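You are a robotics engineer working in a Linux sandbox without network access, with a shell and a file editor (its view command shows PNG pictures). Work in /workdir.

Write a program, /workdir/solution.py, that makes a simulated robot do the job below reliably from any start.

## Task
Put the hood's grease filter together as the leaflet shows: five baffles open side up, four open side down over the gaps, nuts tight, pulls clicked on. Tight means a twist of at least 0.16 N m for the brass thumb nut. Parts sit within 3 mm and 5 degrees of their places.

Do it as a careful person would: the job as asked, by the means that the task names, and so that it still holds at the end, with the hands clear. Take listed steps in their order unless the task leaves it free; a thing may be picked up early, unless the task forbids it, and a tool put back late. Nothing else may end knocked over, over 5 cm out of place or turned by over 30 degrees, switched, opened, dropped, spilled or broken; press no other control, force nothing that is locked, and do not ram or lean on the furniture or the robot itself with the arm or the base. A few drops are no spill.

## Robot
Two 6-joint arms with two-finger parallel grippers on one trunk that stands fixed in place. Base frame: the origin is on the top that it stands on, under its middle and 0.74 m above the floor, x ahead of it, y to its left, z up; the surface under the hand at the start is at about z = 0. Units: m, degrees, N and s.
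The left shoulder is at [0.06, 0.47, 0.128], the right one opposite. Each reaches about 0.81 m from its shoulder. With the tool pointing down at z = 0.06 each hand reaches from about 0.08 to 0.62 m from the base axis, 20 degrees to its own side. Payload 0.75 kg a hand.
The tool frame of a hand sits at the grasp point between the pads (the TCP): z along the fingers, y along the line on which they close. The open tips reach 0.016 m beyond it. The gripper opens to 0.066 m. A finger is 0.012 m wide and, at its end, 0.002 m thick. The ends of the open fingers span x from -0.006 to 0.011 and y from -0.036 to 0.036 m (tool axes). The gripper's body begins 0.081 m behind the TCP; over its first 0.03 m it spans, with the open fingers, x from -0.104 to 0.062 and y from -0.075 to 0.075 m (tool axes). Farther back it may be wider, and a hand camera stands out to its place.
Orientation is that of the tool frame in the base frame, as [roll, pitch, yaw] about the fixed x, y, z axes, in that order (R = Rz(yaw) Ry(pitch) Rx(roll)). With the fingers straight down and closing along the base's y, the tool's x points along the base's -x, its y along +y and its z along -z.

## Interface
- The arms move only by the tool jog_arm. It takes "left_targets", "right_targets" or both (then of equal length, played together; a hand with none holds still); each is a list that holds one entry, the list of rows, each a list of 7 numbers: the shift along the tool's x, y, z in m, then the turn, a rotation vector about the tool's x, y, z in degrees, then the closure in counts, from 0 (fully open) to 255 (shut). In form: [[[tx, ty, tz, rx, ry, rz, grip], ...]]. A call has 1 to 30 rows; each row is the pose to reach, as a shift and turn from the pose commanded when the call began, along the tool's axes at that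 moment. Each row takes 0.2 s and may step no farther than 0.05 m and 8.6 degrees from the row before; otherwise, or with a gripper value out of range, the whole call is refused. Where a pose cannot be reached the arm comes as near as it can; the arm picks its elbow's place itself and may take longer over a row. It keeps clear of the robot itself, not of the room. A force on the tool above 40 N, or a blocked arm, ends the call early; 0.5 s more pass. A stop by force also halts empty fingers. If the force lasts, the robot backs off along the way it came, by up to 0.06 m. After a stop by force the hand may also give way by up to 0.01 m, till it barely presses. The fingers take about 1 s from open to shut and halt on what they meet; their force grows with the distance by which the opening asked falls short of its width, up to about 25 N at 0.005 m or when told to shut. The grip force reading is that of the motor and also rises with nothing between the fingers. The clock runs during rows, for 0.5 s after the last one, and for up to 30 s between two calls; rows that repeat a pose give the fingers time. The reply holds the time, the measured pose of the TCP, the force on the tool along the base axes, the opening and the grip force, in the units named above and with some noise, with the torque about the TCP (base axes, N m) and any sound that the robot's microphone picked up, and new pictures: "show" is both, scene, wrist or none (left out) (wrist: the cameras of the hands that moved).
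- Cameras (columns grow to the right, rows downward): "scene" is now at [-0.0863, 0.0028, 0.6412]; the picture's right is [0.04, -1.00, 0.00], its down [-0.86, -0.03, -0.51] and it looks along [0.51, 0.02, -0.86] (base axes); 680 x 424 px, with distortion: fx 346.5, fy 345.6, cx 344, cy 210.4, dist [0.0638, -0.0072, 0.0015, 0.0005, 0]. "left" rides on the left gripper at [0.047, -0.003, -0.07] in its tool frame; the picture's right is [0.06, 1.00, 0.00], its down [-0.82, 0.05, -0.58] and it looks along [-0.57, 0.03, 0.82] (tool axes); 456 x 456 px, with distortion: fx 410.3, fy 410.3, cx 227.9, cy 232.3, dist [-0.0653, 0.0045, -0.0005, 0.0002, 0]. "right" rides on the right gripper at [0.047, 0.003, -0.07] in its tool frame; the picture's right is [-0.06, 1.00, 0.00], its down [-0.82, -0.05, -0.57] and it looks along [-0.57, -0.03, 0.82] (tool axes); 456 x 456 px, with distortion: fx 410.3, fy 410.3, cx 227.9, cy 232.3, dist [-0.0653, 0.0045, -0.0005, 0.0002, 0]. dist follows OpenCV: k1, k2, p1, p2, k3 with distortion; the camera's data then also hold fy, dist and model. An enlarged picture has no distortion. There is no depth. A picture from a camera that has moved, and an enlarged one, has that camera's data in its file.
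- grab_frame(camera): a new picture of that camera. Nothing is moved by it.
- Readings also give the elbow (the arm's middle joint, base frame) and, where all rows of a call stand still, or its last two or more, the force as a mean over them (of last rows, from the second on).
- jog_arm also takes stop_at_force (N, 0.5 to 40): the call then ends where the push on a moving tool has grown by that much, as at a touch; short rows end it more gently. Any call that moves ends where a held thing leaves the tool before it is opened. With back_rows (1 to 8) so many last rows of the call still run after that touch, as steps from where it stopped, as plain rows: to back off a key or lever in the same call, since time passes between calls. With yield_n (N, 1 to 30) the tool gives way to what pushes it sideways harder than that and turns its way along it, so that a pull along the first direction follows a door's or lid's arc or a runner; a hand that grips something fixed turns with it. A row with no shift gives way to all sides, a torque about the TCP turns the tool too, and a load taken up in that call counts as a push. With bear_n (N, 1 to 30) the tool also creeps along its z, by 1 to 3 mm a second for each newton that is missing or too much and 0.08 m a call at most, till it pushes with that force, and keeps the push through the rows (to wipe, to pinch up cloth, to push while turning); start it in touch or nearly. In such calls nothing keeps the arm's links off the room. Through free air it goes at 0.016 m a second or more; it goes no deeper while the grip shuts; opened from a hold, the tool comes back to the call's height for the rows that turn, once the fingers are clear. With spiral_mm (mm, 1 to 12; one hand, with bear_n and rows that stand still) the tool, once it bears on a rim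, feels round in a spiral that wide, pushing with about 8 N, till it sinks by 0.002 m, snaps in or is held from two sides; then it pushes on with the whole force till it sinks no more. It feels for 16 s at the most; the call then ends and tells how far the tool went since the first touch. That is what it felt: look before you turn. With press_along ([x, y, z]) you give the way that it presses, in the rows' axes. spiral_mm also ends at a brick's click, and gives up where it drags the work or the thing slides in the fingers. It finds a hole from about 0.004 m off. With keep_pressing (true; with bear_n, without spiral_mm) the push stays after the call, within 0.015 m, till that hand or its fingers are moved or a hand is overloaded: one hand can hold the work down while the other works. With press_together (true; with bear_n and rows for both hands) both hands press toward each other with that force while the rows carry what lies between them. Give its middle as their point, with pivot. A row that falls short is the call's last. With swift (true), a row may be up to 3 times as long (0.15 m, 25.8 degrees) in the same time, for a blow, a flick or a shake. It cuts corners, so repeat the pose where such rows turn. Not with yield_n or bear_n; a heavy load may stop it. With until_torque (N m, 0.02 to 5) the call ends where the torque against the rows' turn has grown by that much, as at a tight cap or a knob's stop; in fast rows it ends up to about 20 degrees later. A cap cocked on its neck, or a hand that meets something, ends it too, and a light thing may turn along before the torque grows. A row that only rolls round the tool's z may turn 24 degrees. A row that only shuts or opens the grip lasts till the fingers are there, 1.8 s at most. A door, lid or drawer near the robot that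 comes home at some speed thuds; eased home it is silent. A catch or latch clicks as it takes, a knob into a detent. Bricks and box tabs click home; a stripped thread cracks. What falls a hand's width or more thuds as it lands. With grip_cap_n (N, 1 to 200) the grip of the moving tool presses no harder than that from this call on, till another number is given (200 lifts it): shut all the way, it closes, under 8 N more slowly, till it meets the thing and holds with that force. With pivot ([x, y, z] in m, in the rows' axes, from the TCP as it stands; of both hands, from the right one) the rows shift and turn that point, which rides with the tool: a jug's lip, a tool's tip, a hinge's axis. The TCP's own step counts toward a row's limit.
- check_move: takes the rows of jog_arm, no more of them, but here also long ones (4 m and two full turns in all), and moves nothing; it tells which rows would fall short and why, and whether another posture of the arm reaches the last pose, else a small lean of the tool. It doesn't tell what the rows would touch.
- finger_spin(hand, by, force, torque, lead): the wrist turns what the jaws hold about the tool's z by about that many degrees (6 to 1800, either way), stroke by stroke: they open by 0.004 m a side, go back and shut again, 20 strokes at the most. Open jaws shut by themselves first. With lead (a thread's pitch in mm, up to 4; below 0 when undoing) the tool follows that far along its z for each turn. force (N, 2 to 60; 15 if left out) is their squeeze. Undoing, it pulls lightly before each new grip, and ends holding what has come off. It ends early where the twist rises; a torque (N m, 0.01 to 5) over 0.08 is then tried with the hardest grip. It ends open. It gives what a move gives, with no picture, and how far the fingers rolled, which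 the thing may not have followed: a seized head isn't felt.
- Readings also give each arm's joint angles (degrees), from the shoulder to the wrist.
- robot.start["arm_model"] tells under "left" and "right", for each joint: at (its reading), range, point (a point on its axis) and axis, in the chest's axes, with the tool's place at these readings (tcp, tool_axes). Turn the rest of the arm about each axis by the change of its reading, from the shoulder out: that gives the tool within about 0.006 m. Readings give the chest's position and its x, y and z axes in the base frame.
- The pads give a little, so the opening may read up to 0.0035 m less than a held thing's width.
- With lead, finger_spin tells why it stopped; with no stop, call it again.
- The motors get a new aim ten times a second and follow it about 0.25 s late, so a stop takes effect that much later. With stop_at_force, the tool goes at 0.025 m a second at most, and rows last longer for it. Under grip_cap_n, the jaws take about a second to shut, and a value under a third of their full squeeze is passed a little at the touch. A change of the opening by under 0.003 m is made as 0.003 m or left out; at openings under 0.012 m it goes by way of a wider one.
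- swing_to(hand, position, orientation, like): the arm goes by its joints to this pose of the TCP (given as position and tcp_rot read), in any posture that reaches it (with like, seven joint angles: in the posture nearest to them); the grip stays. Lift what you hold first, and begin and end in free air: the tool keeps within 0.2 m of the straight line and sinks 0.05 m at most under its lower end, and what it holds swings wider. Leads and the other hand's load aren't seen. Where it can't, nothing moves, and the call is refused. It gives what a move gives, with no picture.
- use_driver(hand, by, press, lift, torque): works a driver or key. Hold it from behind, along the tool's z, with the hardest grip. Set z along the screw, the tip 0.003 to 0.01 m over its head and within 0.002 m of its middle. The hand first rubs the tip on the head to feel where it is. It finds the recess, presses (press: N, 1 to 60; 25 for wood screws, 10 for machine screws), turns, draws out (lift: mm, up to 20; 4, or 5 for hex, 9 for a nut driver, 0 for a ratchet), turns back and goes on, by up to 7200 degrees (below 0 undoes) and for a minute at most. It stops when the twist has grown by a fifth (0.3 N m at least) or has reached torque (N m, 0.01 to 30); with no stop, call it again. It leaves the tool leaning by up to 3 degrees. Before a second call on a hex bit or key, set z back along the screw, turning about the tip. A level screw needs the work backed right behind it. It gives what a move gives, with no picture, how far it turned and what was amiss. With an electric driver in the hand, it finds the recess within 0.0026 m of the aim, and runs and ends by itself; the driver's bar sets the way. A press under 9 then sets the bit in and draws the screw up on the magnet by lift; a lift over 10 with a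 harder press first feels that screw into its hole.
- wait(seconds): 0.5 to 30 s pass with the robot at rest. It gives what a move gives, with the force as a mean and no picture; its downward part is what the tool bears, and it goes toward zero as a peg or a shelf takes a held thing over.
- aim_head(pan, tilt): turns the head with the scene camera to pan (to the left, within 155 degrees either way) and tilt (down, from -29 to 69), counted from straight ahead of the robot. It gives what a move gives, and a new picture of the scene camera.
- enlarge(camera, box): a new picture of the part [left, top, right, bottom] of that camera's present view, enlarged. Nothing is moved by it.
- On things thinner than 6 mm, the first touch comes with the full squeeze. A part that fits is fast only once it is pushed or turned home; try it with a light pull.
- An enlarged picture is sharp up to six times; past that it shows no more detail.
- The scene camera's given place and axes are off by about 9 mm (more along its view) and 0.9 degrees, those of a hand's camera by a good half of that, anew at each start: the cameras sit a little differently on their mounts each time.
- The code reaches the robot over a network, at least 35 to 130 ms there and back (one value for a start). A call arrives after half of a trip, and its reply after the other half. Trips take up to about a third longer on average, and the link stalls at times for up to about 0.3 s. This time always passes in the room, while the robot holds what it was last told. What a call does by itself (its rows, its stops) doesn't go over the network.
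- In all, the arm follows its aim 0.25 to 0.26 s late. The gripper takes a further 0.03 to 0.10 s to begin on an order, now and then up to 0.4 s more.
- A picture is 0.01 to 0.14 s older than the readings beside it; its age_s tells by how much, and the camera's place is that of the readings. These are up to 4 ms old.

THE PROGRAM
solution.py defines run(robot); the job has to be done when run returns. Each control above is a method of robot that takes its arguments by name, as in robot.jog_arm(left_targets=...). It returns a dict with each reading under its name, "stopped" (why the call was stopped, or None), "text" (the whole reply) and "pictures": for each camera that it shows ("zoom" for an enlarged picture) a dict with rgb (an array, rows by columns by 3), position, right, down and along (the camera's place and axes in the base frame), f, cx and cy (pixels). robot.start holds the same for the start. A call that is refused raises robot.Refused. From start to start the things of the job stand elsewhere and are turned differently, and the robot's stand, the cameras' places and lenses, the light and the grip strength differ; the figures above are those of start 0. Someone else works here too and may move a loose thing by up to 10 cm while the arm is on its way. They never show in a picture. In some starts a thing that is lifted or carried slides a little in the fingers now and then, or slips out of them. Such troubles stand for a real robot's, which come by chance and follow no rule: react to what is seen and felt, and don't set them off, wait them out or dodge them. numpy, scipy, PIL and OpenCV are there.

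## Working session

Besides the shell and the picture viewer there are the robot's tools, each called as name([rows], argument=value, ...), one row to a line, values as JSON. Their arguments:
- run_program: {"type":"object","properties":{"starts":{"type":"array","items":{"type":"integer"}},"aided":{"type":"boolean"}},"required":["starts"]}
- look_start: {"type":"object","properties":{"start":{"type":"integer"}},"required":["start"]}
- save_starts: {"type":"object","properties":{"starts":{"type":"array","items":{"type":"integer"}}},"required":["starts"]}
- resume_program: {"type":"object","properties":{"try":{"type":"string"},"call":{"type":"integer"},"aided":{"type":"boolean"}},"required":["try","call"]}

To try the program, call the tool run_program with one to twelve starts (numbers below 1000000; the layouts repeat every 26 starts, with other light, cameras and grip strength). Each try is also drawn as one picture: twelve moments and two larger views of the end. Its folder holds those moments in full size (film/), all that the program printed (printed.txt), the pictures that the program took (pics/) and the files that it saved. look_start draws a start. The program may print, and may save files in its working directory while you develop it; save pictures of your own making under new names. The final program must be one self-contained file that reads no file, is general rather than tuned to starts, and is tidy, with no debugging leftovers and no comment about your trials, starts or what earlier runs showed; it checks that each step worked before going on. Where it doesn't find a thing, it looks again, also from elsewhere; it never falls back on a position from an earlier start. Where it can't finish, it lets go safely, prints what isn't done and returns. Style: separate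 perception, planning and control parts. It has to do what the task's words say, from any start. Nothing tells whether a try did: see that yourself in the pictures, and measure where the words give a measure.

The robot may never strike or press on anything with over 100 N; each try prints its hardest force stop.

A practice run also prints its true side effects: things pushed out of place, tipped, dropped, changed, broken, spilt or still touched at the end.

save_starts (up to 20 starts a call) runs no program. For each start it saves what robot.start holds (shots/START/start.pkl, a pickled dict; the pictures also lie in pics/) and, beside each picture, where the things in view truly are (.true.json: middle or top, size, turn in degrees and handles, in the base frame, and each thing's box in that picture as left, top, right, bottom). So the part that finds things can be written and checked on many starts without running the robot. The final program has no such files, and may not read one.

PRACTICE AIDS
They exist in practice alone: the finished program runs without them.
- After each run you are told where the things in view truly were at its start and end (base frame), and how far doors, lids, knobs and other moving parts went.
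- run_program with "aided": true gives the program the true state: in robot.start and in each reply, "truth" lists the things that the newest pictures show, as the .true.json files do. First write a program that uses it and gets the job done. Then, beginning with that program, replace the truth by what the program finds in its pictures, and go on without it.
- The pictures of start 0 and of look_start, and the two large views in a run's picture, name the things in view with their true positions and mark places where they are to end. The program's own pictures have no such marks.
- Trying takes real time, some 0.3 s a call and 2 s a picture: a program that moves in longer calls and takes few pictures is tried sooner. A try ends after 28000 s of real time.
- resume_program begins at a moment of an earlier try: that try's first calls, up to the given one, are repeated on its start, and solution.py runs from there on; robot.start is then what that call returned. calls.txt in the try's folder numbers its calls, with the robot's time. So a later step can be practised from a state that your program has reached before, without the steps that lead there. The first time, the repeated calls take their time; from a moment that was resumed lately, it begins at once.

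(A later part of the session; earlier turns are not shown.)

```bash
cd /workdir; cat src/g_planner.py
```

```text
# ======================================================================================
# Planning
# ======================================================================================

OTHER = dict(zip(SIDES, SIDES[::-1]))
HOPELESS = 1000.0
WIDE_PLAY, NARROW_PLAY = 14 * MM, 8 * MM


class Setback(Exception):
    """A step didn't work out. The job goes on from what is seen afterwards."""


class Holds:
    """For one arm and a part at one pose, the cheapest way to hold it with each of some grips.

    `cost` is per grip. `tool` is the tool's pose for it, and `place` the one of the part's equivalent poses that
    goes with it. A part that is picked up may be taken at a slant, since it turns as the fingers shut.
    """

    SLANTS = np.radians([0, -7, 7, -14, 14])

    def __init__(self, hand, kind, place, grips, relief, picking=False, most_tilt=40 * DEG):
        slants = self.SLANTS if picking else self.SLANTS[:1]
        places = place @ kind.symmetries
        tools = places[:, None] @ grips[:, None, None] @ np.array([about(PINCH, turn(X, a)) for a in slants])
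        tilt = np.arccos(np.clip(-tools[..., 2, 2], -1, 1))
        cost = np.where(tilt <= most_tilt, (tilt / (24 * DEG)) ** 2 + (slants / (10 * DEG)) ** 2, HOPELESS)
        cost[cost < HOPELESS] += self._strain(hand, tools[cost < HOPELESS])
        opening = kind.width + (WIDE_PLAY if picking else NARROW_PLAY)
        cost[cost < HOPELESS] += hindrance(relief, tools[cost < HOPELESS], opening)
        rows = np.arange(len(grips))
        spin, slant = np.unravel_index(cost.reshape(len(grips), -1).argmin(axis=1), cost.shape[1:])
        self.tool, self.place = tools[rows, spin, slant], places[spin]
        self.cost = cost[rows, spin, slant] + (kind.mass * 9.81 * grips[:, 0, 3] / 0.04) ** 2

    @staticmethod
    def _strain(hand, tools):
        """The cost of joints near their ends at these poses, above them and on the way in."""
        leeway = np.minimum(hand.leeway(tools), hand.leeway(shift(z=0.03) @ tools))
        leeway[:, 2] += 3 * DEG * (leeway[:, 2] > 0)
        leeway = np.minimum(leeway.min(axis=1), np.delete(hand.leeway(tools @ shift(z=-0.06)), 2, axis=1).min(axis=1))
        joints = hand.joints_for(tools)
        stretch = 0.5 * ((40 * DEG - joints[:, 2]) / (24 * DEG)).clip(0) ** 2
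        cost = 0.6 * (1 - leeway / (6 * DEG)).clip(0) + 0.03 * np.abs(joints[:, 5]) + stretch
        for k in np.flatnonzero((joints[:, 2] > 122 * DEG) & (leeway > 0)):
            cost[k] += crowding(hand.linkage, joints[k])
        return np.where(leeway > 0, cost, HOPELESS)


def crowding(linkage, joints):
    """The cost of a folded arm with the hand near its own base, which the robot doesn't let it come close to."""
    points = carry(linkage.tool(joints), HAND_CORNERS) - linkage.shoulder
    room = (np.hypot(points[:, 0], points[:, 1]) + (points[:, 2] - 0.05).clip(0)).min()
    return 0.3 * max(0.0, 120 - room / MM) + 0.5 * max(0.0, joints[2] / DEG - 143)


def hindrance(relief, tools, opening):
    """The cost of coming close to other things with the hand at each of these poses."""
    probes = hand_probes(round(opening / MM))
    points = carry(tools, probes) - np.outer(probes[:, 2] < -45 * MM, Z * 8 * MM)
    tight, roomy = relief.headroom(points), relief.headroom(points, roomy=True)
    return np.where(tight > -2.5 * MM, 0.5 * (0.5 - tight / MM).clip(0) + 1.0 * (roomy < -2.5 * MM), HOPELESS)


def can_share(kind, grips, others):
    """Whether two hands can hold a part together, for each grip, each other grip and each of the part's symmetries.

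    They come from opposite sides, with the fingers apart or crossed.
    """
    first, second = grips[:, None, None], (kind.symmetries @ others[:, None])[None]
    facing, along = ((first[..., :3, k] * second[..., :3, k]).sum(axis=-1) for k in (2, 1))
    apart = np.linalg.norm(carry(first, [PINCH]) - carry(second, [PINCH]), axis=-1)[..., 0]
    return (facing < -0.45) & ((apart > 28 * MM) | (np.abs(along) < 0.15))


class Ways:
    """The costs of getting a part of one kind to a seat: directly, from hand to hand, or set down in between."""

    HANDOVER, RELAY = 4.0, 3.0

    def __init__(self, bench, kind, grips):
        self.bench, self.kind, self.grips, self.relief = bench, kind, grips, bench.relief()
        self.sharing = np.where(can_share(kind, grips, grips).any(axis=2), self.HANDOVER, HOPELESS)
        if kind.is_round:
            self.sharing += 2 + 3 * (1 + np.outer(grips[:, 2, 2], grips[:, 2, 2]))
        self.spots = [(self.holds(place, self.relief), self.holds(place, self.relief, picking=True))
                      for place in self._free_places()]

    def holds(self, place, relief, **options):
        return {side: Holds(hand, self.kind, place, self.grips, relief, **options)
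                for side, hand in self.bench.hands.items()}

    def _free_places(self):
        """Poses on level, empty spots: some between the arms, and some before each of them."""
        kind, chosen = self.kind, []
        half = np.abs(kind.shape.corners[:, :2]).max(axis=0) + 12 * MM
        footprint = np.array([(x, y, 0) for x in np.linspace(-half[0], half[0], math.ceil(half[0] / (4 * MM)))
                              for y in np.linspace(-half[1], half[1], 7)])
        yaws = [0] if kind.is_round else [0, math.pi / 2]
        places = np.array([flat(x, y, 0, yaw) for x in np.arange(0.11, 0.46, 0.012)
                           for y in np.arange(-0.42, 0.42, 0.012) for yaw in yaws])
        heights = self.relief.under(carry(places, footprint))
        places[:, 2, 3] = heights.max(axis=1)
        free = (np.ptp(heights, axis=1) < MM) & (places[:, 2, 3] < 11 * MM)
        free &= (np.abs(carry(inv(self.bench.frame.pose()), places[:, :3, 3])[:, :2]) > 0.14).any(axis=1)
        places = places[free]
        for anchor in [(0.22, 0.0)] * (6 if kind.is_round else 2) + [(0.3, 0.27), (0.3, -0.27)]:
            if len(places):
                chosen.append(places[np.linalg.norm(places[:, :2, 3] - anchor, axis=1).argmin()])
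                places = places[np.linalg.norm(places[:, :2, 3] - chosen[-1][:2, 3], axis=1) > 0.03]
        return [kind.resting(rest, *place[:3, 3], heading(place)) for place in chosen
                for rest in kind.rests[:1 if kind.is_round else 2]]

    def _unseen(self, hand):
        """The cost of grips with which the hand's camera sees neither end of the part."""
        ends = carry(np.linalg.inv(self.grips @ hand.camera.nominal), self.kind.ends)
        return 2.0 * ~(np.abs(ends[..., 1]) < 0.5 * ends[..., 2]).any(axis=1)

    def to(self, seat):
        """For each side and grip, what it costs to go on directly, by the other hand, and by way of each spot."""
        at_seat = self.holds(self.bench.frame.pose() @ seat.above(0), self.relief, most_tilt=32 * DEG)
        direct = {side: 1.5 * at_seat[side].cost + self._unseen(hand) for side, hand in self.bench.hands.items()}
        best = direct
        for _ in range(3):
            onward = [self.RELAY + min((picks[side].cost + best[side]).min() for side in SIDES) for _, picks in self.spots]
            options = {side: np.array([direct[side], (self.sharing + best[OTHER[side]]).min(axis=1),
                                       *(puts[side].cost + rest for (puts, _), rest in zip(self.spots, onward))])
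                       for side in SIDES}
            best = {side: options[side].min(axis=0) for side in SIDES}
        return options, at_seat


class Planner:
    """Chooses which part goes where, by which hand and way."""

    EASY_REACH = 0.56

    def __init__(self, bench):
        self.bench, self.hands = bench, bench.hands
        self.random = np.random.default_rng(0)
        turns = Rotation.random(8000, random_state=0).as_matrix()
        self.meeting_poses = np.array([pose(self.random.uniform((0.18, -0.1, 0.16), (0.36, 0.1, 0.28)), r) for r in turns])

    def _whim(self, thing, count):
        """Random costs that grow with a thing's setbacks, so that what failed isn't simply repeated."""
        return self.random.random(count) * thing.setbacks

    def next_pick(self, seats, later_seats):
        """The seat to fill next, the part for it, the side, and the tool's pose and the part's pose for the pick.

        The parts are shared out over the seats of later steps too.
        """
        kind = seats[0].kind
        things, wanted = self.bench.loose(kind), seats + [seat for seat in later_seats if seat.kind is kind]
        ways = Ways(self.bench, kind, kind.grips)
        onward = np.array([[ways.to(seat)[0][side].min(axis=0) for side in SIDES] for seat in wanted])
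        picks = [ways.holds(thing.pose(), self.bench.relief([thing]), picking=True) for thing in things]
        taking = np.array([[holds[side].cost + self._whim(thing, len(kind.grips)) + thing.setbacks for side in SIDES]
                           for thing, holds in zip(things, picks)])
        total = (taking[:, None] + onward[None]).reshape(len(things), len(wanted), -1)
        cheapest = total.min(axis=2).clip(max=HOPELESS)
        pairs = zip(*linear_sum_assignment(cheapest + 100 * (np.arange(len(wanted)) >= len(seats))))
        cost, i, j = min((cheapest[i, j], i, j) for i, j in pairs if j < len(seats))
        if cost >= HOPELESS:
            i, j = np.unravel_index(cheapest[:, :len(seats)].argmin(), (len(things), len(seats)))
        if cheapest[i, j] >= HOPELESS:
            raise Setback(f"no {kind.name} can be taken and brought to its seat")
        side, grip = divmod(int(total[i, j].argmin()), len(kind.grips))
        holds = picks[i][SIDES[side]]
        return wanted[j], things[i], SIDES[side], holds.tool[grip], holds.place[grip]

    def next_move(self, side, thing, seat):
        """What to do with a held part: ("seat", its pose there), ("pass", meeting) or ("set down", its pose)."""
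        kind, grip = thing.kind, inv(thing.local())
        ways = Ways(self.bench, kind, np.array([*kind.grips, grip]))
        options, at_seat = ways.to(seat)
        costs = options[side][:, -1]
        costs[2:] = np.minimum(costs[2:], [HOPELESS / 2 + puts[side].cost[-1] for puts, _ in ways.spots])
        for choice in np.argsort(costs):
            if costs[choice] >= HOPELESS:
                break
            if choice == 0:
                return "seat", at_seat[side].place[-1]
            if choice > 1:
                return "set down", ways.spots[choice - 2][0][side].place[-1]
            taking = (ways.sharing[-1] + options[OTHER[side]].min(axis=0))[:-1]
            meeting = self._meeting(side, thing, [kind.grips[k] for k in np.argsort(taking)[:12] if taking[k] < HOPELESS])
            if meeting:
                return "pass", meeting
        raise Setback(f"there is no way on with the {kind.name} in the {side} hand")

    def spot(self, side, thing):
        """The pose at which a held part is most easily set down."""
        ways = Ways(self.bench, thing.kind, inv(thing.local())[None])
        holds = min((puts[side] for puts, _ in ways.spots), key=lambda holds: holds.cost[0], default=None)
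        if holds is None or holds.cost[0] >= HOPELESS:
            raise Setback(f"there is no place to set the {thing.kind.name} down")
        return holds.place[0]

    def _meeting(self, side, thing, grips):
        """For passing a part on: the giver's tool pose, a symmetry of the part and the taker's grip; or None."""
        kind, held, relief = thing.kind, inv(thing.local()), self.bench.relief()
        giver, taker = self.hands[side], self.hands[OTHER[side]]
        probes = hand_probes(round((kind.width + WIDE_PLAY) / MM))
        for grip in grips:
            found = []
            for spin in kind.symmetries[can_share(kind, held[None], grip[None])[0, 0]]:
                between_hands = inv(held) @ spin @ grip
                points = carry(between_hands, probes)
                if min(fingers(round(kind.width / MM)).distance(points).min(), GRIPPER.distance(points).min() - 0.01) < 2.5 * MM:
                    continue
                giving, taking = self.meeting_poses, self.meeting_poses @ between_hands
                leeway = np.min([hand.leeway(tools @ shift(z=-back)).min(axis=1) for back in (0, 0.08)
                                 for hand, tools in ((giver, giving), (taker, taking))], axis=0)
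                effort = sum(np.abs(hand.joints_for(tools)[:, [3, 5]]).sum(axis=1)
                             for hand, tools in ((giver, giving), (taker, taking)))
                cost = 3 * (1 - leeway / (20 * DEG)).clip(0) + 0.25 * effort + 8 * giving[:, 2, 3]
                for k in np.argsort(np.where(leeway > 4 * DEG, cost, np.inf))[:min(40, (leeway > 4 * DEG).sum())]:
                    points = np.vstack([carry(giving[k], probes), carry(taking[k], probes),
                                        carry(giving[k] @ thing.local(), kind.shape.corners)])
                    if relief.headroom(points, roomy=True) > 0.04:
                        found.append((cost[k], giving[k], spin, grip))
                        break
            if found:
                return min(found, key=lambda option: option[0])[1:]
        return None

    def _longest_reach(self, frame_pose):
        """How far from a shoulder the farthest stud is, for the arms that can turn to it."""
        tools = frame_pose @ np.array([shift(x, y, 0.06) @ turn(Y, math.pi) for x in (-0.121, 0.121) for y in (-0.1, 0.1)])
        return np.min([np.linalg.norm((tools[:, :3, 3] - hand.linkage.shoulder)[:, :2], axis=1)
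                       + (hand.leeway(tools)[:, 0] < 2.5 * DEG) for hand in self.hands.values()], axis=0).max()

    def frame_pull(self):
        """How to draw the frame closer, so that all studs are in easy reach: side, grip and shift; or None."""
        start, relief = self.bench.frame.pose(), self.bench.relief([self.bench.frame])
        footprint = np.array([(x, y, 0) for x in np.linspace(-0.136, 0.136, 70) for y in np.linspace(-0.144, 0.144, 70)])
        at_start = {side: Holds(hand, FRAMES, start, FRAMES.grips, relief).cost for side, hand in self.hands.items()}
        best, plan = max(self._longest_reach(start), self.EASY_REACH), None
        for (k, grip), way in itertools.product(enumerate(FRAMES.grips), np.arange(42, 9, -4) * MM):
            direction = unit(start[:3, :3] @ carry(grip, [PINCH])[0] * [1, 1, 0])
            end = pose(direction * way) @ start
            if relief.under(carry(pose(direction * 12 * MM) @ end, footprint)).max() > 0:
                continue
            for side, hand in self.hands.items():
                effort = at_start[side][k] + Holds(hand, FRAMES, end, grip[None], relief).cost[0]
                cost = max(self._longest_reach(end), self.EASY_REACH) + 0.1 * way + MM * effort
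                if cost < best:
                    best, plan = cost, (side, grip, direction * way)
        return plan

    def upright_hand(self, point, opening, without):
        """The side that comes down on a point most nearly upright, and the range of roll that is free there."""
        relief, options = self.bench.relief(without), []
        for side, hand in self.hands.items():
            joints = hand.joints_for(hand.upright(point))
            rolls = np.arange(-168, 169, 6) * DEG
            tools = np.array([hand.links(np.r_[joints[:5], roll])[2] for roll in rolls])
            free = (hindrance(relief, tools, opening) < HOPELESS) & (hand.linkage.leeway(joints)[:5].min() > 0)
            runs = [[roll for _, roll in run] for ok, run in itertools.groupby(zip(free, rolls), lambda pair: pair[0]) if ok]
            if runs:
                run = max(runs, key=len)
                options.append((-tools[0, 2, 2] + 1e-4 * len(run) + 0.01 * min(joints[2], 1.0), side, (run[0], run[-1])))
        if not options:
            raise Setback("neither hand can come down on the place")
        return max(options)[1:]

    def viewpoint(self, side, point, distance, yaws, lean):
        """A tool pose at which the hand's camera looks at a point, or at the nearest place that it can."""
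        hand = self.hands[side]
        tools = np.array([turn(Z, yaw) @ turn(Y, math.pi + lean) for yaw in yaws])
        cameras = tools @ hand.camera.nominal
        ideal = point - distance * cameras[:, :3, 2] - cameras[:, :3, 3]
        home = np.array([0.27, 0.6 * hand.linkage.shoulder[1], ideal[0, 2]])
        tools = np.array([pose(at + share * (home - at), tool) for share in np.linspace(0, 1, 30) for at, tool in zip(ideal, tools)])
        clear = self.bench.relief().headroom(carry(tools, hand_probes(66)), roomy=True) > 0.04
        return tools[np.argmax(clear & (hand.leeway(tools).min(axis=1) > 3 * DEG))]

    def path(self, side, start, goal):
        """Joint angles that lead from start to goal clear of the things, the leaflet and the other arm."""
        hand, other = self.hands[side], self.hands[OTHER[side]]
        relief, probes = self.bench.relief(), hand_probes(round(hand.opening / MM))[::2]
        solids = other.solids(other.joints)
        if self.bench.held(side):
            probes = np.vstack([probes, carry(self.bench.held(side).local(), self.bench.held(side).shape.skin(15 * MM))])
        if self.bench.held(other.side):
            solids.append((self.bench.held(other.side).shape, self.bench.held(other.side).pose()))

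        def room(joints):
            points = carry(hand.links(joints)[2], probes)
            return min(relief.headroom(points, roomy=True), *(shape.distance(carry(inv(at), points)).min() for shape, at in solids))

        def stretch(a, b):
            return list(np.linspace(a, b, 2 + int(np.abs((b - a) * [1, 1, 1, 0.5, 0.5, 0.35]).max() / (1.5 * DEG)))[1:])

        needed = min(25 * MM, room(start) - 2 * MM, room(goal) - 2 * MM)
        for attempt in range(400):
            via = (start + goal) / 2 + self.random.normal(size=6) * min(attempt, 100) * 0.008 * np.array([0.6, 0.5, 0.7, 1, 1, 2])
            via = via.clip(hand.linkage.lowest, hand.linkage.highest) if attempt else via
            path = stretch(start, via) + stretch(via, goal)
            if all(room(path[k]) >= needed for k in self.random.permutation(len(path))):
                return path
        raise Setback(f"there is no free way for the {side} arm")
```

```bash
cd /workdir; cat src/b_models.py src/c_fit.py
```

```text
# ======================================================================================
# Models of the parts and of the robot
# ======================================================================================

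def frame_solids():
    """The frame, with its origin on the table under its middle and x along the baffles."""
    for s in (1, -1):
        yield box((s * 106.7, s * 136), (-144, 144), (0, 28))
        yield box((-106.7, 106.7), (s * 126.2, s * 144), (0, 28))
        yield box((s * 89, s * 106.7), (-126.2, 126.2), (0, 4))
        yield lathe([(3, 28), (3, 38)], 0, s * 135, 16)
        for y in (-100, 100):
            yield lathe([(3, 28), (3, 49)], s * 121, y, 16)
        for k in range(-4, 5):
            y, foot = 24 * k, 21.7 if k % 2 else 4
            yield np.vstack([box((s * 99, s * 106.7), (y - 2.75, y + 2.75), (foot, 25)),
                             box((s * 100.5, s * 106.7), (y - 1.2, y + 1.2), (28.1,))])
            if k % 2:
                yield box((s * 91, s * 106.7), (y - 5.8, y + 5.8), (4, foot))


def baffle_solids():
    """A baffle with its open side up: two walls and a web with a notch in each end."""
    yield box((-97.3, 97.3), (-3.3, 3.3), (-7, -6))
    for s in (1, -1):
        yield box((-105, 105), (s * 15, s * 16), (-7, 7))
        yield box((-105, 105), (s * 3.3, s * 15), (-7, -6))


FRAME = Shape(frame_solids())
BAFFLE = Shape(baffle_solids())
BAR = Shape([box((-144, 144), (-18, 18), (-3, 3))],
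            holes=[(x, 0, 3 * face, 3.35, face) for x in (-100, 100) for face in (1, -1)])
NUT = Shape([lathe([(12.7, -3.2), (12.7, 5.5), (11.75, 6.5)]), lathe([(8, -6.5), (8, -3.2)])],
            holes=[(0, 0, 6.5, 3.2, 1), (0, 0, -6.5, 3.2, -1)])
PULL = Shape([lathe([(12.3, 1), (12.3, 9.5), (10, 12.3), (7, 13.6), (3, 14)]), lathe([(5.7, -3), (5.7, 1)]),
              lathe([(7.8, -14), (7.8, -8), (5.7, -3)])])
LEAFLET = Shape([[(x, y, z) for y in (-210, 210) for x, z in ((0, 0), (102, 279), (104, 0))]], step=6)
BACKDROP = Shape([[(x, y, z) for y in (-222, 222) for x, z in ((-10, 0), (95, 290), (170, 290), (170, 0))],
                  box((165, 400), (-900, 900), (0, 900))], step=300)
MAT = Shape([box((-152, 152), (-149, 149), (0, 9))], step=4)
BAR_RESTS = Shape([box((x - 7, x + 7), (-23, 23), (-12, -3)) for x in (-60, 60)], step=50)

HOUSING, CAMERA_MOUNT = box((-32, 32), (-75, 75), (-115, -81)), box((32, 62), (-15, 15), (-110, -58))
GRIPPER = Shape([HOUSING, CAMERA_MOUNT, box((-104, -32), (-25, 25), (-111, -81)),
                 box((-126, -32), (-25, 25), (-150, -111)), box((-35, 35), (-35, 35), (-235, -115))], step=12)
LINK = Shape([box((-32, 32), (-28, 28), (0, 300))], step=30)
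ARM_BASE = Shape([lathe([(115, 0), (115, 22)], sides=12), lathe([(75, 0), (75, 170)], sides=12),
                  box((-205, 0), (-70, 70), (0, 70))], step=100)
HEAD_POLE = Shape([lathe([(55, 0), (55, 700)], sides=12)], step=300)
FINGER_TIP = 18 * MM
FINGER_MIDDLE = 4 * MM
PINCH = np.array([FINGER_MIDDLE, 0, FINGER_TIP - 6 * MM])
FULL_OPENING = 66 * MM


@functools.cache
def fingers(opening_mm):
    sections = ((18, (-1.3, 9.2), (0, 1.5)), (-50, (-25.5, 25), (6.8, 25)), (-81, (-25.5, 28), (10, 34)))
    return Shape([[(x, s * (opening_mm / 2 + y), z) for z, xs, ys in sections for x in xs for y in ys]
                  for s in (1, -1)], step=8)


@functools.cache
def finger_faces(opening_mm):
    """The outlines of the fingers' inner faces, which the hand's own camera sees."""
    corners = ((-1.3, -0.1, 16), (9.2, -0.1, 16), (20.3, 7, -50), (-25.5, 6.7, -50))
    return Shape([[(x, s * (opening_mm / 2 + y), z) for x, y, z in corners] for s in (1, -1)])


@functools.cache
def hand_probes(opening_mm):
    """Points all over the fingers and the gripper; those near the fingertips lie closer together."""
    fine = fingers(opening_mm).skin(4 * MM)
    return np.vstack([fine[fine[:, 2] > -28 * MM], fingers(opening_mm).skin(20 * MM), GRIPPER.skin(25 * MM)])


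HAND_CORNERS = np.vstack([HOUSING * MM, CAMERA_MOUNT * MM, fingers(40).corners])


class Kind:
    """A sort of thing: its shape, the turns that leave it unchanged, how it can lie, and how it can be held.

    A grip is the tool's pose in the part's axes; the fingers close along the part's y, over `width`.
    `ends` are the points by which a misfit is measured, and `outlines` the rectangles that it shows from above.
    """

    def __init__(self, name, count, shape, symmetries, rests, ends, outlines=(), width=0.0, mass=0.0, grips=()):
        self.name, self.count, self.shape, self.width, self.mass = name, count, shape, width * MM, mass
        self.symmetries, self.rests, self.grips = np.array(symmetries), rests, np.array(grips)
        self.ends, self.outlines = np.array(ends) * MM, np.array(outlines) * MM
        self.is_round, self.is_long = not outlines, bool(outlines and mass)

    def resting(self, rest, x, y, level, yaw=0.0):
        """The pose in which it lies in this way on a level surface."""
        return flat(x, y, level - carry(rest, self.shape.corners)[:, 2].min(), yaw) @ rest


def grip_at(x, z, depth, approach_deg):
    """The grip whose fingertips reach `depth` beyond a point of the part (mm), coming from that far off its z."""
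    return (shift(x * MM, 0, z * MM) @ turn(Y, math.pi + approach_deg * DEG)
            @ shift(-FINGER_MIDDLE, 0, depth * MM - FINGER_TIP))


def both_ends(x):
    return [(-x, 0, 0), (x, 0, 0)]


UPRIGHT, INVERTED = np.eye(4), turn(X, math.pi)
SPINS = [turn(Z, k * 15 * DEG) for k in range(24)]
HALF_TURNS = SPINS[::12]
LEANS, ALL_ROUND = range(-30, 31, 10), np.arange(-180, 180, 7.5)

FRAMES = Kind("frame", 1, FRAME, [UPRIGHT], [UPRIGHT], both_ends(121), [(272, 288), (213.4, 252.4)], width=36.5,
              grips=[flat(-117.7 * MM, y * MM, 0, yaw * DEG) @ grip_at(0, 23, 6, lean)
                     for y in (-48, 0, 48) for yaw in (90, -90) for lean in LEANS])
MATS = Kind("mat", 2, MAT, HALF_TURNS, [UPRIGHT], both_ends(150), [(304, 298)])
LEAFLETS = Kind("leaflet", 1, LEAFLET, [UPRIGHT], [UPRIGHT], both_ends(50), [(104, 420)])
BAFFLES = Kind("baffle", 9, BAFFLE, HALF_TURNS, [UPRIGHT, INVERTED], both_ends(105), [(210, 32)], width=32, mass=0.05,
               grips=[grip_at(x, 0, 5, side + lean) for side in (0, 180) for x in range(-75, 76, 15) for lean in LEANS])
BARS = Kind("clamp bar", 2, BAR, HALF_TURNS + [s @ INVERTED for s in HALF_TURNS], [UPRIGHT], both_ends(100),
            [(288, 36)], width=36, mass=0.15, grips=[grip_at(x, 0, 4.5, lean) for x in (-36, 0, 36) for lean in LEANS])
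NUTS = Kind("thumb nut", 4, NUT, SPINS, [UPRIGHT, INVERTED] + [s @ turn(Y, 55 * DEG) for s in SPINS[::3]],
            [(0, 0, -6.5)], width=25, mass=0.03, grips=[grip_at(0, 0.5, 5, approach) for approach in ALL_ROUND])
PULLS = Kind("pull", 2, PULL, SPINS, [UPRIGHT, INVERTED] + [s @ turn(Y, 90 * DEG) for s in SPINS[::3]],
             [(0, 0, -14)], width=24, mass=0.01, grips=[grip_at(0, 5, 7, approach) for approach in ALL_ROUND])
KINDS = (FRAMES, LEAFLETS, BARS, MATS, BAFFLES, NUTS, PULLS)


class Seat:
    """A part's place in the frame.

    Merely laid on, the part rests `proud` above it. From `entry` above that, it may meet the frame on its way down.
    If it stays more than `caught` too high, it has come to rest on something else.
    """

    def __init__(self, name, kind, place_mm, rotation, entry_mm, caught_mm, proud_mm=0.0):
        self.name, self.kind = name, kind
        self.entry, self.caught, self.proud = entry_mm * MM, caught_mm * MM, proud_mm * MM
        self.place = pose(np.array(place_mm) * MM, rotation)
        self.thing, self.done, self.turns = None, False, 0.0

    def above(self, height):
        """The part's pose in the frame's axes, this far above where it rests when laid on."""
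        return shift(z=self.proud + height) @ self.place

    def admits(self, aside, above):
        """Whether a part that is this far off lies in the seat."""
        return aside < max(self.caught, 4 * MM) and above < self.caught

    def take(self, thing):
        """Notes that a part lies in the seat. That is all, unless it has to be fastened."""
        self.thing, self.done = thing, not self.proud


def leaflet_steps():
    """The seats of each step of the leaflet, in its order."""
    return [[Seat("lower baffle", BAFFLES, (0, y, 11), UPRIGHT, 24, 9) for y in range(-96, 97, 48)],
            [Seat("upper baffle", BAFFLES, (0, y, 17), INVERTED, 19, 3.5) for y in range(-72, 73, 48)],
            [Seat("clamp bar", BARS, (x, 0, 31), turn(Z, 90 * DEG), 21, 4.5) for x in (-121, 121)],
            [Seat("thumb nut", NUTS, (x, y, 40.5), UPRIGHT, 8.5, 4, 6.5) for x in (-121, 121) for y in (-100, 100)],
            [Seat("pull", PULLS, (0, y, 42), UPRIGHT, 9, 4, 1) for y in (-135, 135)]]


class Linkage:
    """An arm's geometry. Its joints are waist, shoulder, elbow, forearm roll, wrist pitch and wrist roll."""

    UPPER_ARM, FOREARM, HAND = 0.3059, 0.3, 0.2
    WAIST_INWARD, WAIST_OUTWARD = 75.5 * DEG, 63.5 * DEG
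    STRAIGHTEST, WELL_BENT = 16 * DEG, 34 * DEG

    def __init__(self, shoulder):
        self.shoulder = np.asarray(shoulder, float)
        self.outward = math.copysign(1, shoulder[1])
        waist = sorted([self.outward * self.WAIST_OUTWARD, -self.outward * self.WAIST_INWARD])
        self.lowest = np.r_[waist[0], -88 * DEG, self.STRAIGHTEST, np.radians([-170, 14, -172])]
        self.highest = np.r_[waist[1], np.radians([78, 162, 170, 122, 172])]

    def links(self, joints):
        """Poses of the upper arm at the shoulder, the forearm at the elbow, and the tool."""
        waist, shoulder, elbow, twist, pitch, roll = joints
        upper = rot(Z * waist) @ rot(Y * shoulder)
        fore = upper @ rot(Y * elbow)
        hand = fore @ rot(Z * twist) @ rot(Y * pitch) @ rot(Z * roll)
        middle = self.shoulder + self.UPPER_ARM * upper[:, 2]
        return (pose(self.shoulder, upper), pose(middle, fore),
                pose(middle + self.FOREARM * fore[:, 2] + self.HAND * hand[:, 2], hand))

    def tool(self, joints):
        return self.links(joints)[2]

    def solve(self, tool):
        """Joint angles, elbow up, for a tool pose or a stack of them; the elbow is straight if it is too far."""
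        x, y, z = np.moveaxis(tool[..., :3, 3] - self.HAND * tool[..., :3, 2] - self.shoulder, -1, 0)
        a, b = self.UPPER_ARM, self.FOREARM
        waist = np.arctan2(y, x)
        elbow = np.arccos(np.clip((x * x + y * y + z * z - a * a - b * b) / (2 * a * b), -1, 1))
        shoulder = np.arctan2(np.hypot(x, y), z) - np.arctan2(b * np.sin(elbow), a + b * np.cos(elbow))
        outward = np.stack([np.cos(waist), np.sin(waist), 0 * waist], axis=-1)
        c, s = np.cos(shoulder + elbow)[..., None], np.sin(shoulder + elbow)[..., None]
        m = np.stack([c * outward - s * Z, np.cross(Z, outward), s * outward + c * Z], axis=-2) @ tool[..., :3, :3]
        return np.stack([waist, shoulder, elbow, np.arctan2(m[..., 1, 2], m[..., 0, 2]),
                         np.arccos(np.clip(m[..., 2, 2], -1, 1)), np.arctan2(m[..., 2, 1], -m[..., 2, 0])], axis=-1)

    def leeway(self, joints):
        """How far each joint is from the nearer end of its range."""
        return np.minimum(joints - self.lowest, self.highest - joints)

    def weight_torques(self, joints, load):
        """What the arm's own weight and a load at the fingers (kg) ask of each joint, in N m."""
        upper, fore, tool = self.links(joints)
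        elbow, tip = fore[:3, 3], tool[:3, 3]
        wrist = tip - self.HAND * tool[:3, 2]
        masses = [(0.8, (self.shoulder + elbow) / 2), (0.9, (elbow + wrist) / 2), (0.9, (wrist + tip) / 2), (load, tip)]
        pitch_axis = fore[:3, :3] @ rot(Z * joints[3]) @ Y
        axes = [(self.shoulder, upper[:3, 1], 0), (elbow, upper[:3, 1], 1), (wrist, fore[:3, 2], 2), (wrist, pitch_axis, 2)]
        torques = [sum(9.81 * mass * np.cross(Z, centre - point) @ axis for mass, centre in masses[first:])
                   for point, axis, first in axes]
        return np.r_[0.0, torques, 0.0]
# ======================================================================================
# Perception: fitting shapes to pictures
# ======================================================================================

def edge_field(log_picture):
    """Edge strength between 0 and 1 at each pixel, as a vector at twice the angle of the edge's normal."""
    smooth = cv2.GaussianBlur(log_picture, (0, 0), 0.9)
    gx, gy = (cv2.Sobel(smooth, cv2.CV_32F, dx, 1 - dx, scale=0.125) for dx in (1, 0))
    xx, yy, xy = (cv2.GaussianBlur((a * b).mean(axis=2), (0, 0), 0.9) for a, b in ((gx, gx), (gy, gy), (gx, gy)))
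    floor = 4 * float(np.median(xx + yy)) + 0.012 ** 2
    return np.dstack([xx - yy, 2 * xy]) / (xx + yy + floor)[..., None]


class View:
    """One picture with its lens and the camera pose that the robot reports for it."""

    def __init__(self, picture):
        self.rgb = np.ascontiguousarray(picture["rgb"])
        self.size = np.array(self.rgb.shape[1::-1])
        self.focal = np.array([picture["f"], picture.get("fy", picture["f"])], float)
        self.centre = np.array([picture["cx"], picture["cy"]], float) - 0.5
        self.lens = np.array(picture.get("dist", np.zeros(5)), float)
        axes = np.c_[picture["right"], picture["down"], picture["along"]]
        self.reported = pose(picture["position"], Rotation.from_matrix(axes).as_matrix())
        self.log = np.log(self.rgb.astype(np.float32) + 20.0)
        self._maps = {}

    def project(self, points):
        """Pixels of points given in the camera's axes."""
        xy = points[:, :2] / np.maximum(points[:, 2:], 1e-3)
        if self.lens.any():
            k1, k2, p1, p2, _ = self.lens
            x, y = np.clip(xy, -2.0, 2.0).T
            r2 = x * x + y * y
            radial = 1 + k1 * r2 + k2 * r2 * r2
            xy = np.c_[x * radial + 2 * p1 * x * y + p2 * (r2 + 2 * x * x),
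                       y * radial + 2 * p2 * x * y + p1 * (r2 + 2 * y * y)]
        return xy * self.focal + self.centre

    def rays(self, pixels):
        """Directions, in the camera's axes, of the given pixels."""
        matrix = np.array([[self.focal[0], 0, self.centre[0]], [0, self.focal[1], self.centre[1]], [0, 0, 1]])
        xy = cv2.undistortPoints(np.asarray(pixels, float).reshape(-1, 1, 2), matrix, self.lens).reshape(-1, 2)
        return np.c_[xy, np.ones(len(xy))]

    def contains(self, pixels, border=3):
        return ((pixels >= border) & (pixels <= self.size - 1 - border)).all(axis=1)

    def edge_map(self, blur):
        if 0 not in self._maps:
            self._maps[0] = edge_field(self.log)
        if blur not in self._maps:
            self._maps[blur] = cv2.GaussianBlur(self._maps[0], (0, 0), blur)
        return self._maps[blur]

    def edge_profiles(self, pixels, normals, reach):
        """Strength of steps and thin lines across each pixel, at half-pixel offsets along its normal."""
        across = np.arange(-reach - 3, reach + 3.1, 0.5)
        along = np.array([-2.0, -1.0, 0.0, 1.0, 2.0])
        grid = (pixels[:, None, None] + across[None, None, :, None] * normals[:, None, None]
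                + along[None, :, None, None] * (normals[:, ::-1] * [-1, 1])[:, None, None])
        grid = grid.reshape(len(pixels), -1, 2).astype(np.float32)
        values = cv2.remap(self.log, grid, None, cv2.INTER_LINEAR, borderMode=cv2.BORDER_REPLICATE)
        values = values.reshape(len(pixels), len(along), -1, 3).mean(axis=1)
        s = np.arange(-3, 3.1, 0.5) / 0.9
        odd, even = s * np.exp(-s * s / 2), (1 - s * s) * np.exp(-s * s / 2)
        even -= even.mean()
        windows = np.lib.stride_tricks.sliding_window_view(values, len(s), axis=1)
        energy = (windows @ odd) ** 2 + 0.8 * (windows @ even) ** 2
        return across[6:-6], np.sqrt(energy.mean(axis=2)) / odd.clip(0).sum()


class Fit:
    """Lays the edges of a shape on a picture.

    `place` gives the shape's pose in the camera's axes from six unknowns of zero mean and unit deviation, and
    `blockers` gives from them the (shape, pose, margin) of whatever may hide it. `support` is the share of the
    edges that were found, `extent` tells how much of the shape was in sight, and `merit` weighs both for
    comparing fits. `pinned` is the support of the edges that run across the shape's length, if enough of them show.
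    Given a pose to `start` from, it only refines that.
    """

    MOST_POINTS, BY_CHANCE = 500, 0.38

    def __init__(self, view, shape, place, blockers, start=None):
        self.view, self.shape, self.place, self.blockers = view, shape, place, blockers
        self.unknowns, self.information = np.zeros(6), np.zeros((6, 6))
        self.support = self.extent = self.pinned = 0.0
        if start is not None:
            back = inv(place(self.unknowns))
            slopes = np.array([offset(back @ place(step)) for step in np.eye(6)])
            self.unknowns = np.linalg.lstsq(slopes.T, offset(back @ start), rcond=None)[0]
        elif self._choose():
            self._search()
        if self._choose():
            for reach in (5, 4, 3, 2, 2, 2):
                self._refine(reach)
            across = self.weight * (np.abs(shape.tangents[self.chosen, 0]) < 0.7)
            self.pinned = self.found @ across / across.sum() if across.sum() > 5 else 0.0
        self.merit = (self.support - self.BY_CHANCE) * self.extent - 0.7 * float(self.unknowns @ self.unknowns)
        self.fitted = place(self.unknowns)

    def _in_picture(self, in_camera):
        """The edge points that face the camera and lie in its picture, their pixels and their directions there."""
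        shape, view = self.shape, self.view
        index = shape.facing(inv(in_camera)[:3, 3])
        points = carry(in_camera, shape.points[index])
        pixels = view.project(points)
        ahead = view.project(points + MM * shape.tangents[index] @ in_camera[:3, :3].T) - pixels
        good = view.contains(pixels) & (points[:, 2] > 0.02)
        good &= np.linalg.norm(ahead, axis=1) > 0.3 * MM * view.focal[0] / np.maximum(points[:, 2], 0.02)
        return index[good], pixels[good], np.arctan2(ahead[good, 1], ahead[good, 0])

    def _unhidden(self, in_camera, index):
        """Which of these edge points are hidden neither by the shape itself nor by anything else."""
        points = self.shape.points[index]
        shown = ~self.shape.hides(inv(in_camera)[:3, 3], points)
        for other, placed, margin in self.in_the_way:
            to_other = inv(placed)
            shown[shown] = ~other.hides(to_other[:3, 3], carry(to_other @ in_camera, points[shown]), margin)
        return shown

    def _choose(self):
        """Picks the edge points that should be visible, and tells whether there are enough."""
        in_camera, self.in_the_way = self.place(self.unknowns), self.blockers(self.unknowns)
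        index, pixels, angles = self._in_picture(in_camera)
        cells = np.c_[pixels // 5, angles % math.pi // 0.8, self.shape.edge[index]]
        index = index[np.unique(cells, axis=0, return_index=True)[1]]
        index = np.random.default_rng(0).permutation(index)[:3 * self.MOST_POINTS]
        self.chosen = index[self._unhidden(in_camera, index)][:self.MOST_POINTS]
        edges = self.shape.edge[self.chosen]
        self.weight = np.bincount(edges, minlength=1)[edges] ** -0.4
        self.extent = float(self.weight.sum())
        return len(self.chosen) >= 6

    def best_slide(self):
        """The fitted pose, slid along the shape's length to where it matches the picture best."""
        weights, scores = np.bincount(self.shape.edge)[self.shape.edge] ** -0.4, []
        for coarse in np.arange(-64, 65, 8) * MM:
            in_camera = self.fitted @ shift(coarse)
            index, _, angles = self._in_picture(in_camera)
            shown = self._unhidden(in_camera, index)
            index, angles = index[shown], angles[shown]
            for fine in np.arange(-4, 4, 0.5) * MM if len(index) else ():
                pixels = self.view.project(carry(in_camera @ shift(fine), self.shape.points[index]))
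                field = cv2.remap(self.view.edge_map(1.0), pixels[None].astype(np.float32), None, cv2.INTER_LINEAR)[0]
                strength = -field[:, 0] * np.cos(2 * angles) - field[:, 1] * np.sin(2 * angles)
                score = weights[index] @ ((strength - 0.3) * self.view.contains(pixels))
                scores.append((score - abs(coarse + fine) / (30 * MM), coarse + fine))
        return self.fitted @ shift(max(scores, default=(0, 0))[1])

    def pixels(self, unknowns, ahead=0.0):
        points = self.shape.points[self.chosen] + ahead * self.shape.tangents[self.chosen]
        return self.view.project(carry(self.place(unknowns), points))

    def _linearise(self):
        """Pixels of the chosen points, their edge normals, and how the pixels move with the unknowns."""
        pixels = self.pixels(self.unknowns)
        along = self.pixels(self.unknowns, 0.1 * MM) - pixels
        normals = along[:, ::-1] * [-1, 1] / (np.linalg.norm(along, axis=1, keepdims=True) + 1e-12)
        slopes = np.stack([self.pixels(self.unknowns + step) - pixels for step in np.eye(6) * 0.01], axis=2) / 0.01
        return pixels, normals, slopes

    def _search(self, tries=1200):
        """Coarse to fine random search for the place where most edge points meet edges of their direction."""
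        random = np.random.default_rng(1)
        pixels, normals, slopes = self._linearise()
        nx, ny = normals.T
        direction = (np.c_[nx * nx - ny * ny, 2 * nx * ny] * self.weight[:, None] / self.extent).astype(np.float32)
        slopes = slopes.reshape(-1, 6)
        gains, modes = np.linalg.eigh(2 * slopes.T @ slopes / len(slopes))
        gains = np.sqrt(gains.clip(1e-9))

        def scores(steps, blur):
            grid = (pixels.ravel() + steps @ slopes.T).astype(np.float32).reshape(len(steps), -1, 2)
            found = cv2.remap(self.view.edge_map(blur), grid, None, cv2.INTER_LINEAR).reshape(len(steps), -1)
            return found @ direction.ravel() * max(1.0, blur / 2) - 0.004 * (steps ** 2).sum(axis=1)

        steps = np.vstack([np.zeros(6), random.normal(size=(2 * tries, 6))])
        for blur in [b for b in (14, 9, 6, 4, 4, 2.5, 2.5) if b < 0.45 * gains.max()] + [1.5, 1.5, 1.0]:
            best = steps[np.argsort(-scores(steps, blur))[:tries // 20]]
            parents = best[(len(best) * random.random(tries) ** 2).astype(int)]
            scale = np.minimum(0.6, blur / gains) * random.uniform(0.2, 1.1, (tries, 1))
            steps = np.vstack([best, parents + (random.normal(size=parents.shape) * scale) @ modes.T])
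        self.unknowns = steps[np.argmax(scores(steps, 1.0))]

    def _refine(self, reach):
        """One robust least-squares step towards the nearest strong edges."""
        pixels, normals, slopes = self._linearise()
        offsets, strength = self.view.edge_profiles(pixels, normals, reach + 1)
        middle = strength[:, 1:-1]
        peak = (middle >= strength[:, :-2]) & (middle > strength[:, 2:])
        merit = peak * middle / (middle + 0.08) * np.exp(-0.5 * (offsets[1:-1] / (0.7 * reach)) ** 2)
        row, best = np.arange(len(pixels)), merit.argmax(axis=1)
        before, at, after = (strength[row, best + k] for k in range(3))
        misses = offsets[best + 1] + 0.25 * ((before - after) / (before - 2 * at + after - 1e-9)).clip(-1, 1)
        weights = self.weight * peak[row, best] * at ** 2 / (at ** 2 + 0.045 ** 2) * self.view.contains(pixels, 1)
        self.found = weights * (np.abs(misses) < 1.6) / self.weight
        self.support = float(self.found @ self.weight / self.extent)
        rows, step = np.einsum("ni,nik->nk", normals, slopes), np.zeros(6)
        for _ in range(4):
            robust = weights / (1 + ((misses - rows @ step) / (0.45 * reach)) ** 2) / 1.3 ** 2
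            self.information = rows.T @ (rows * robust[:, None])
            step = np.linalg.solve(self.information + np.eye(6), rows.T @ (robust * misses) - self.unknowns)
        self.unknowns = self.unknowns + step
```

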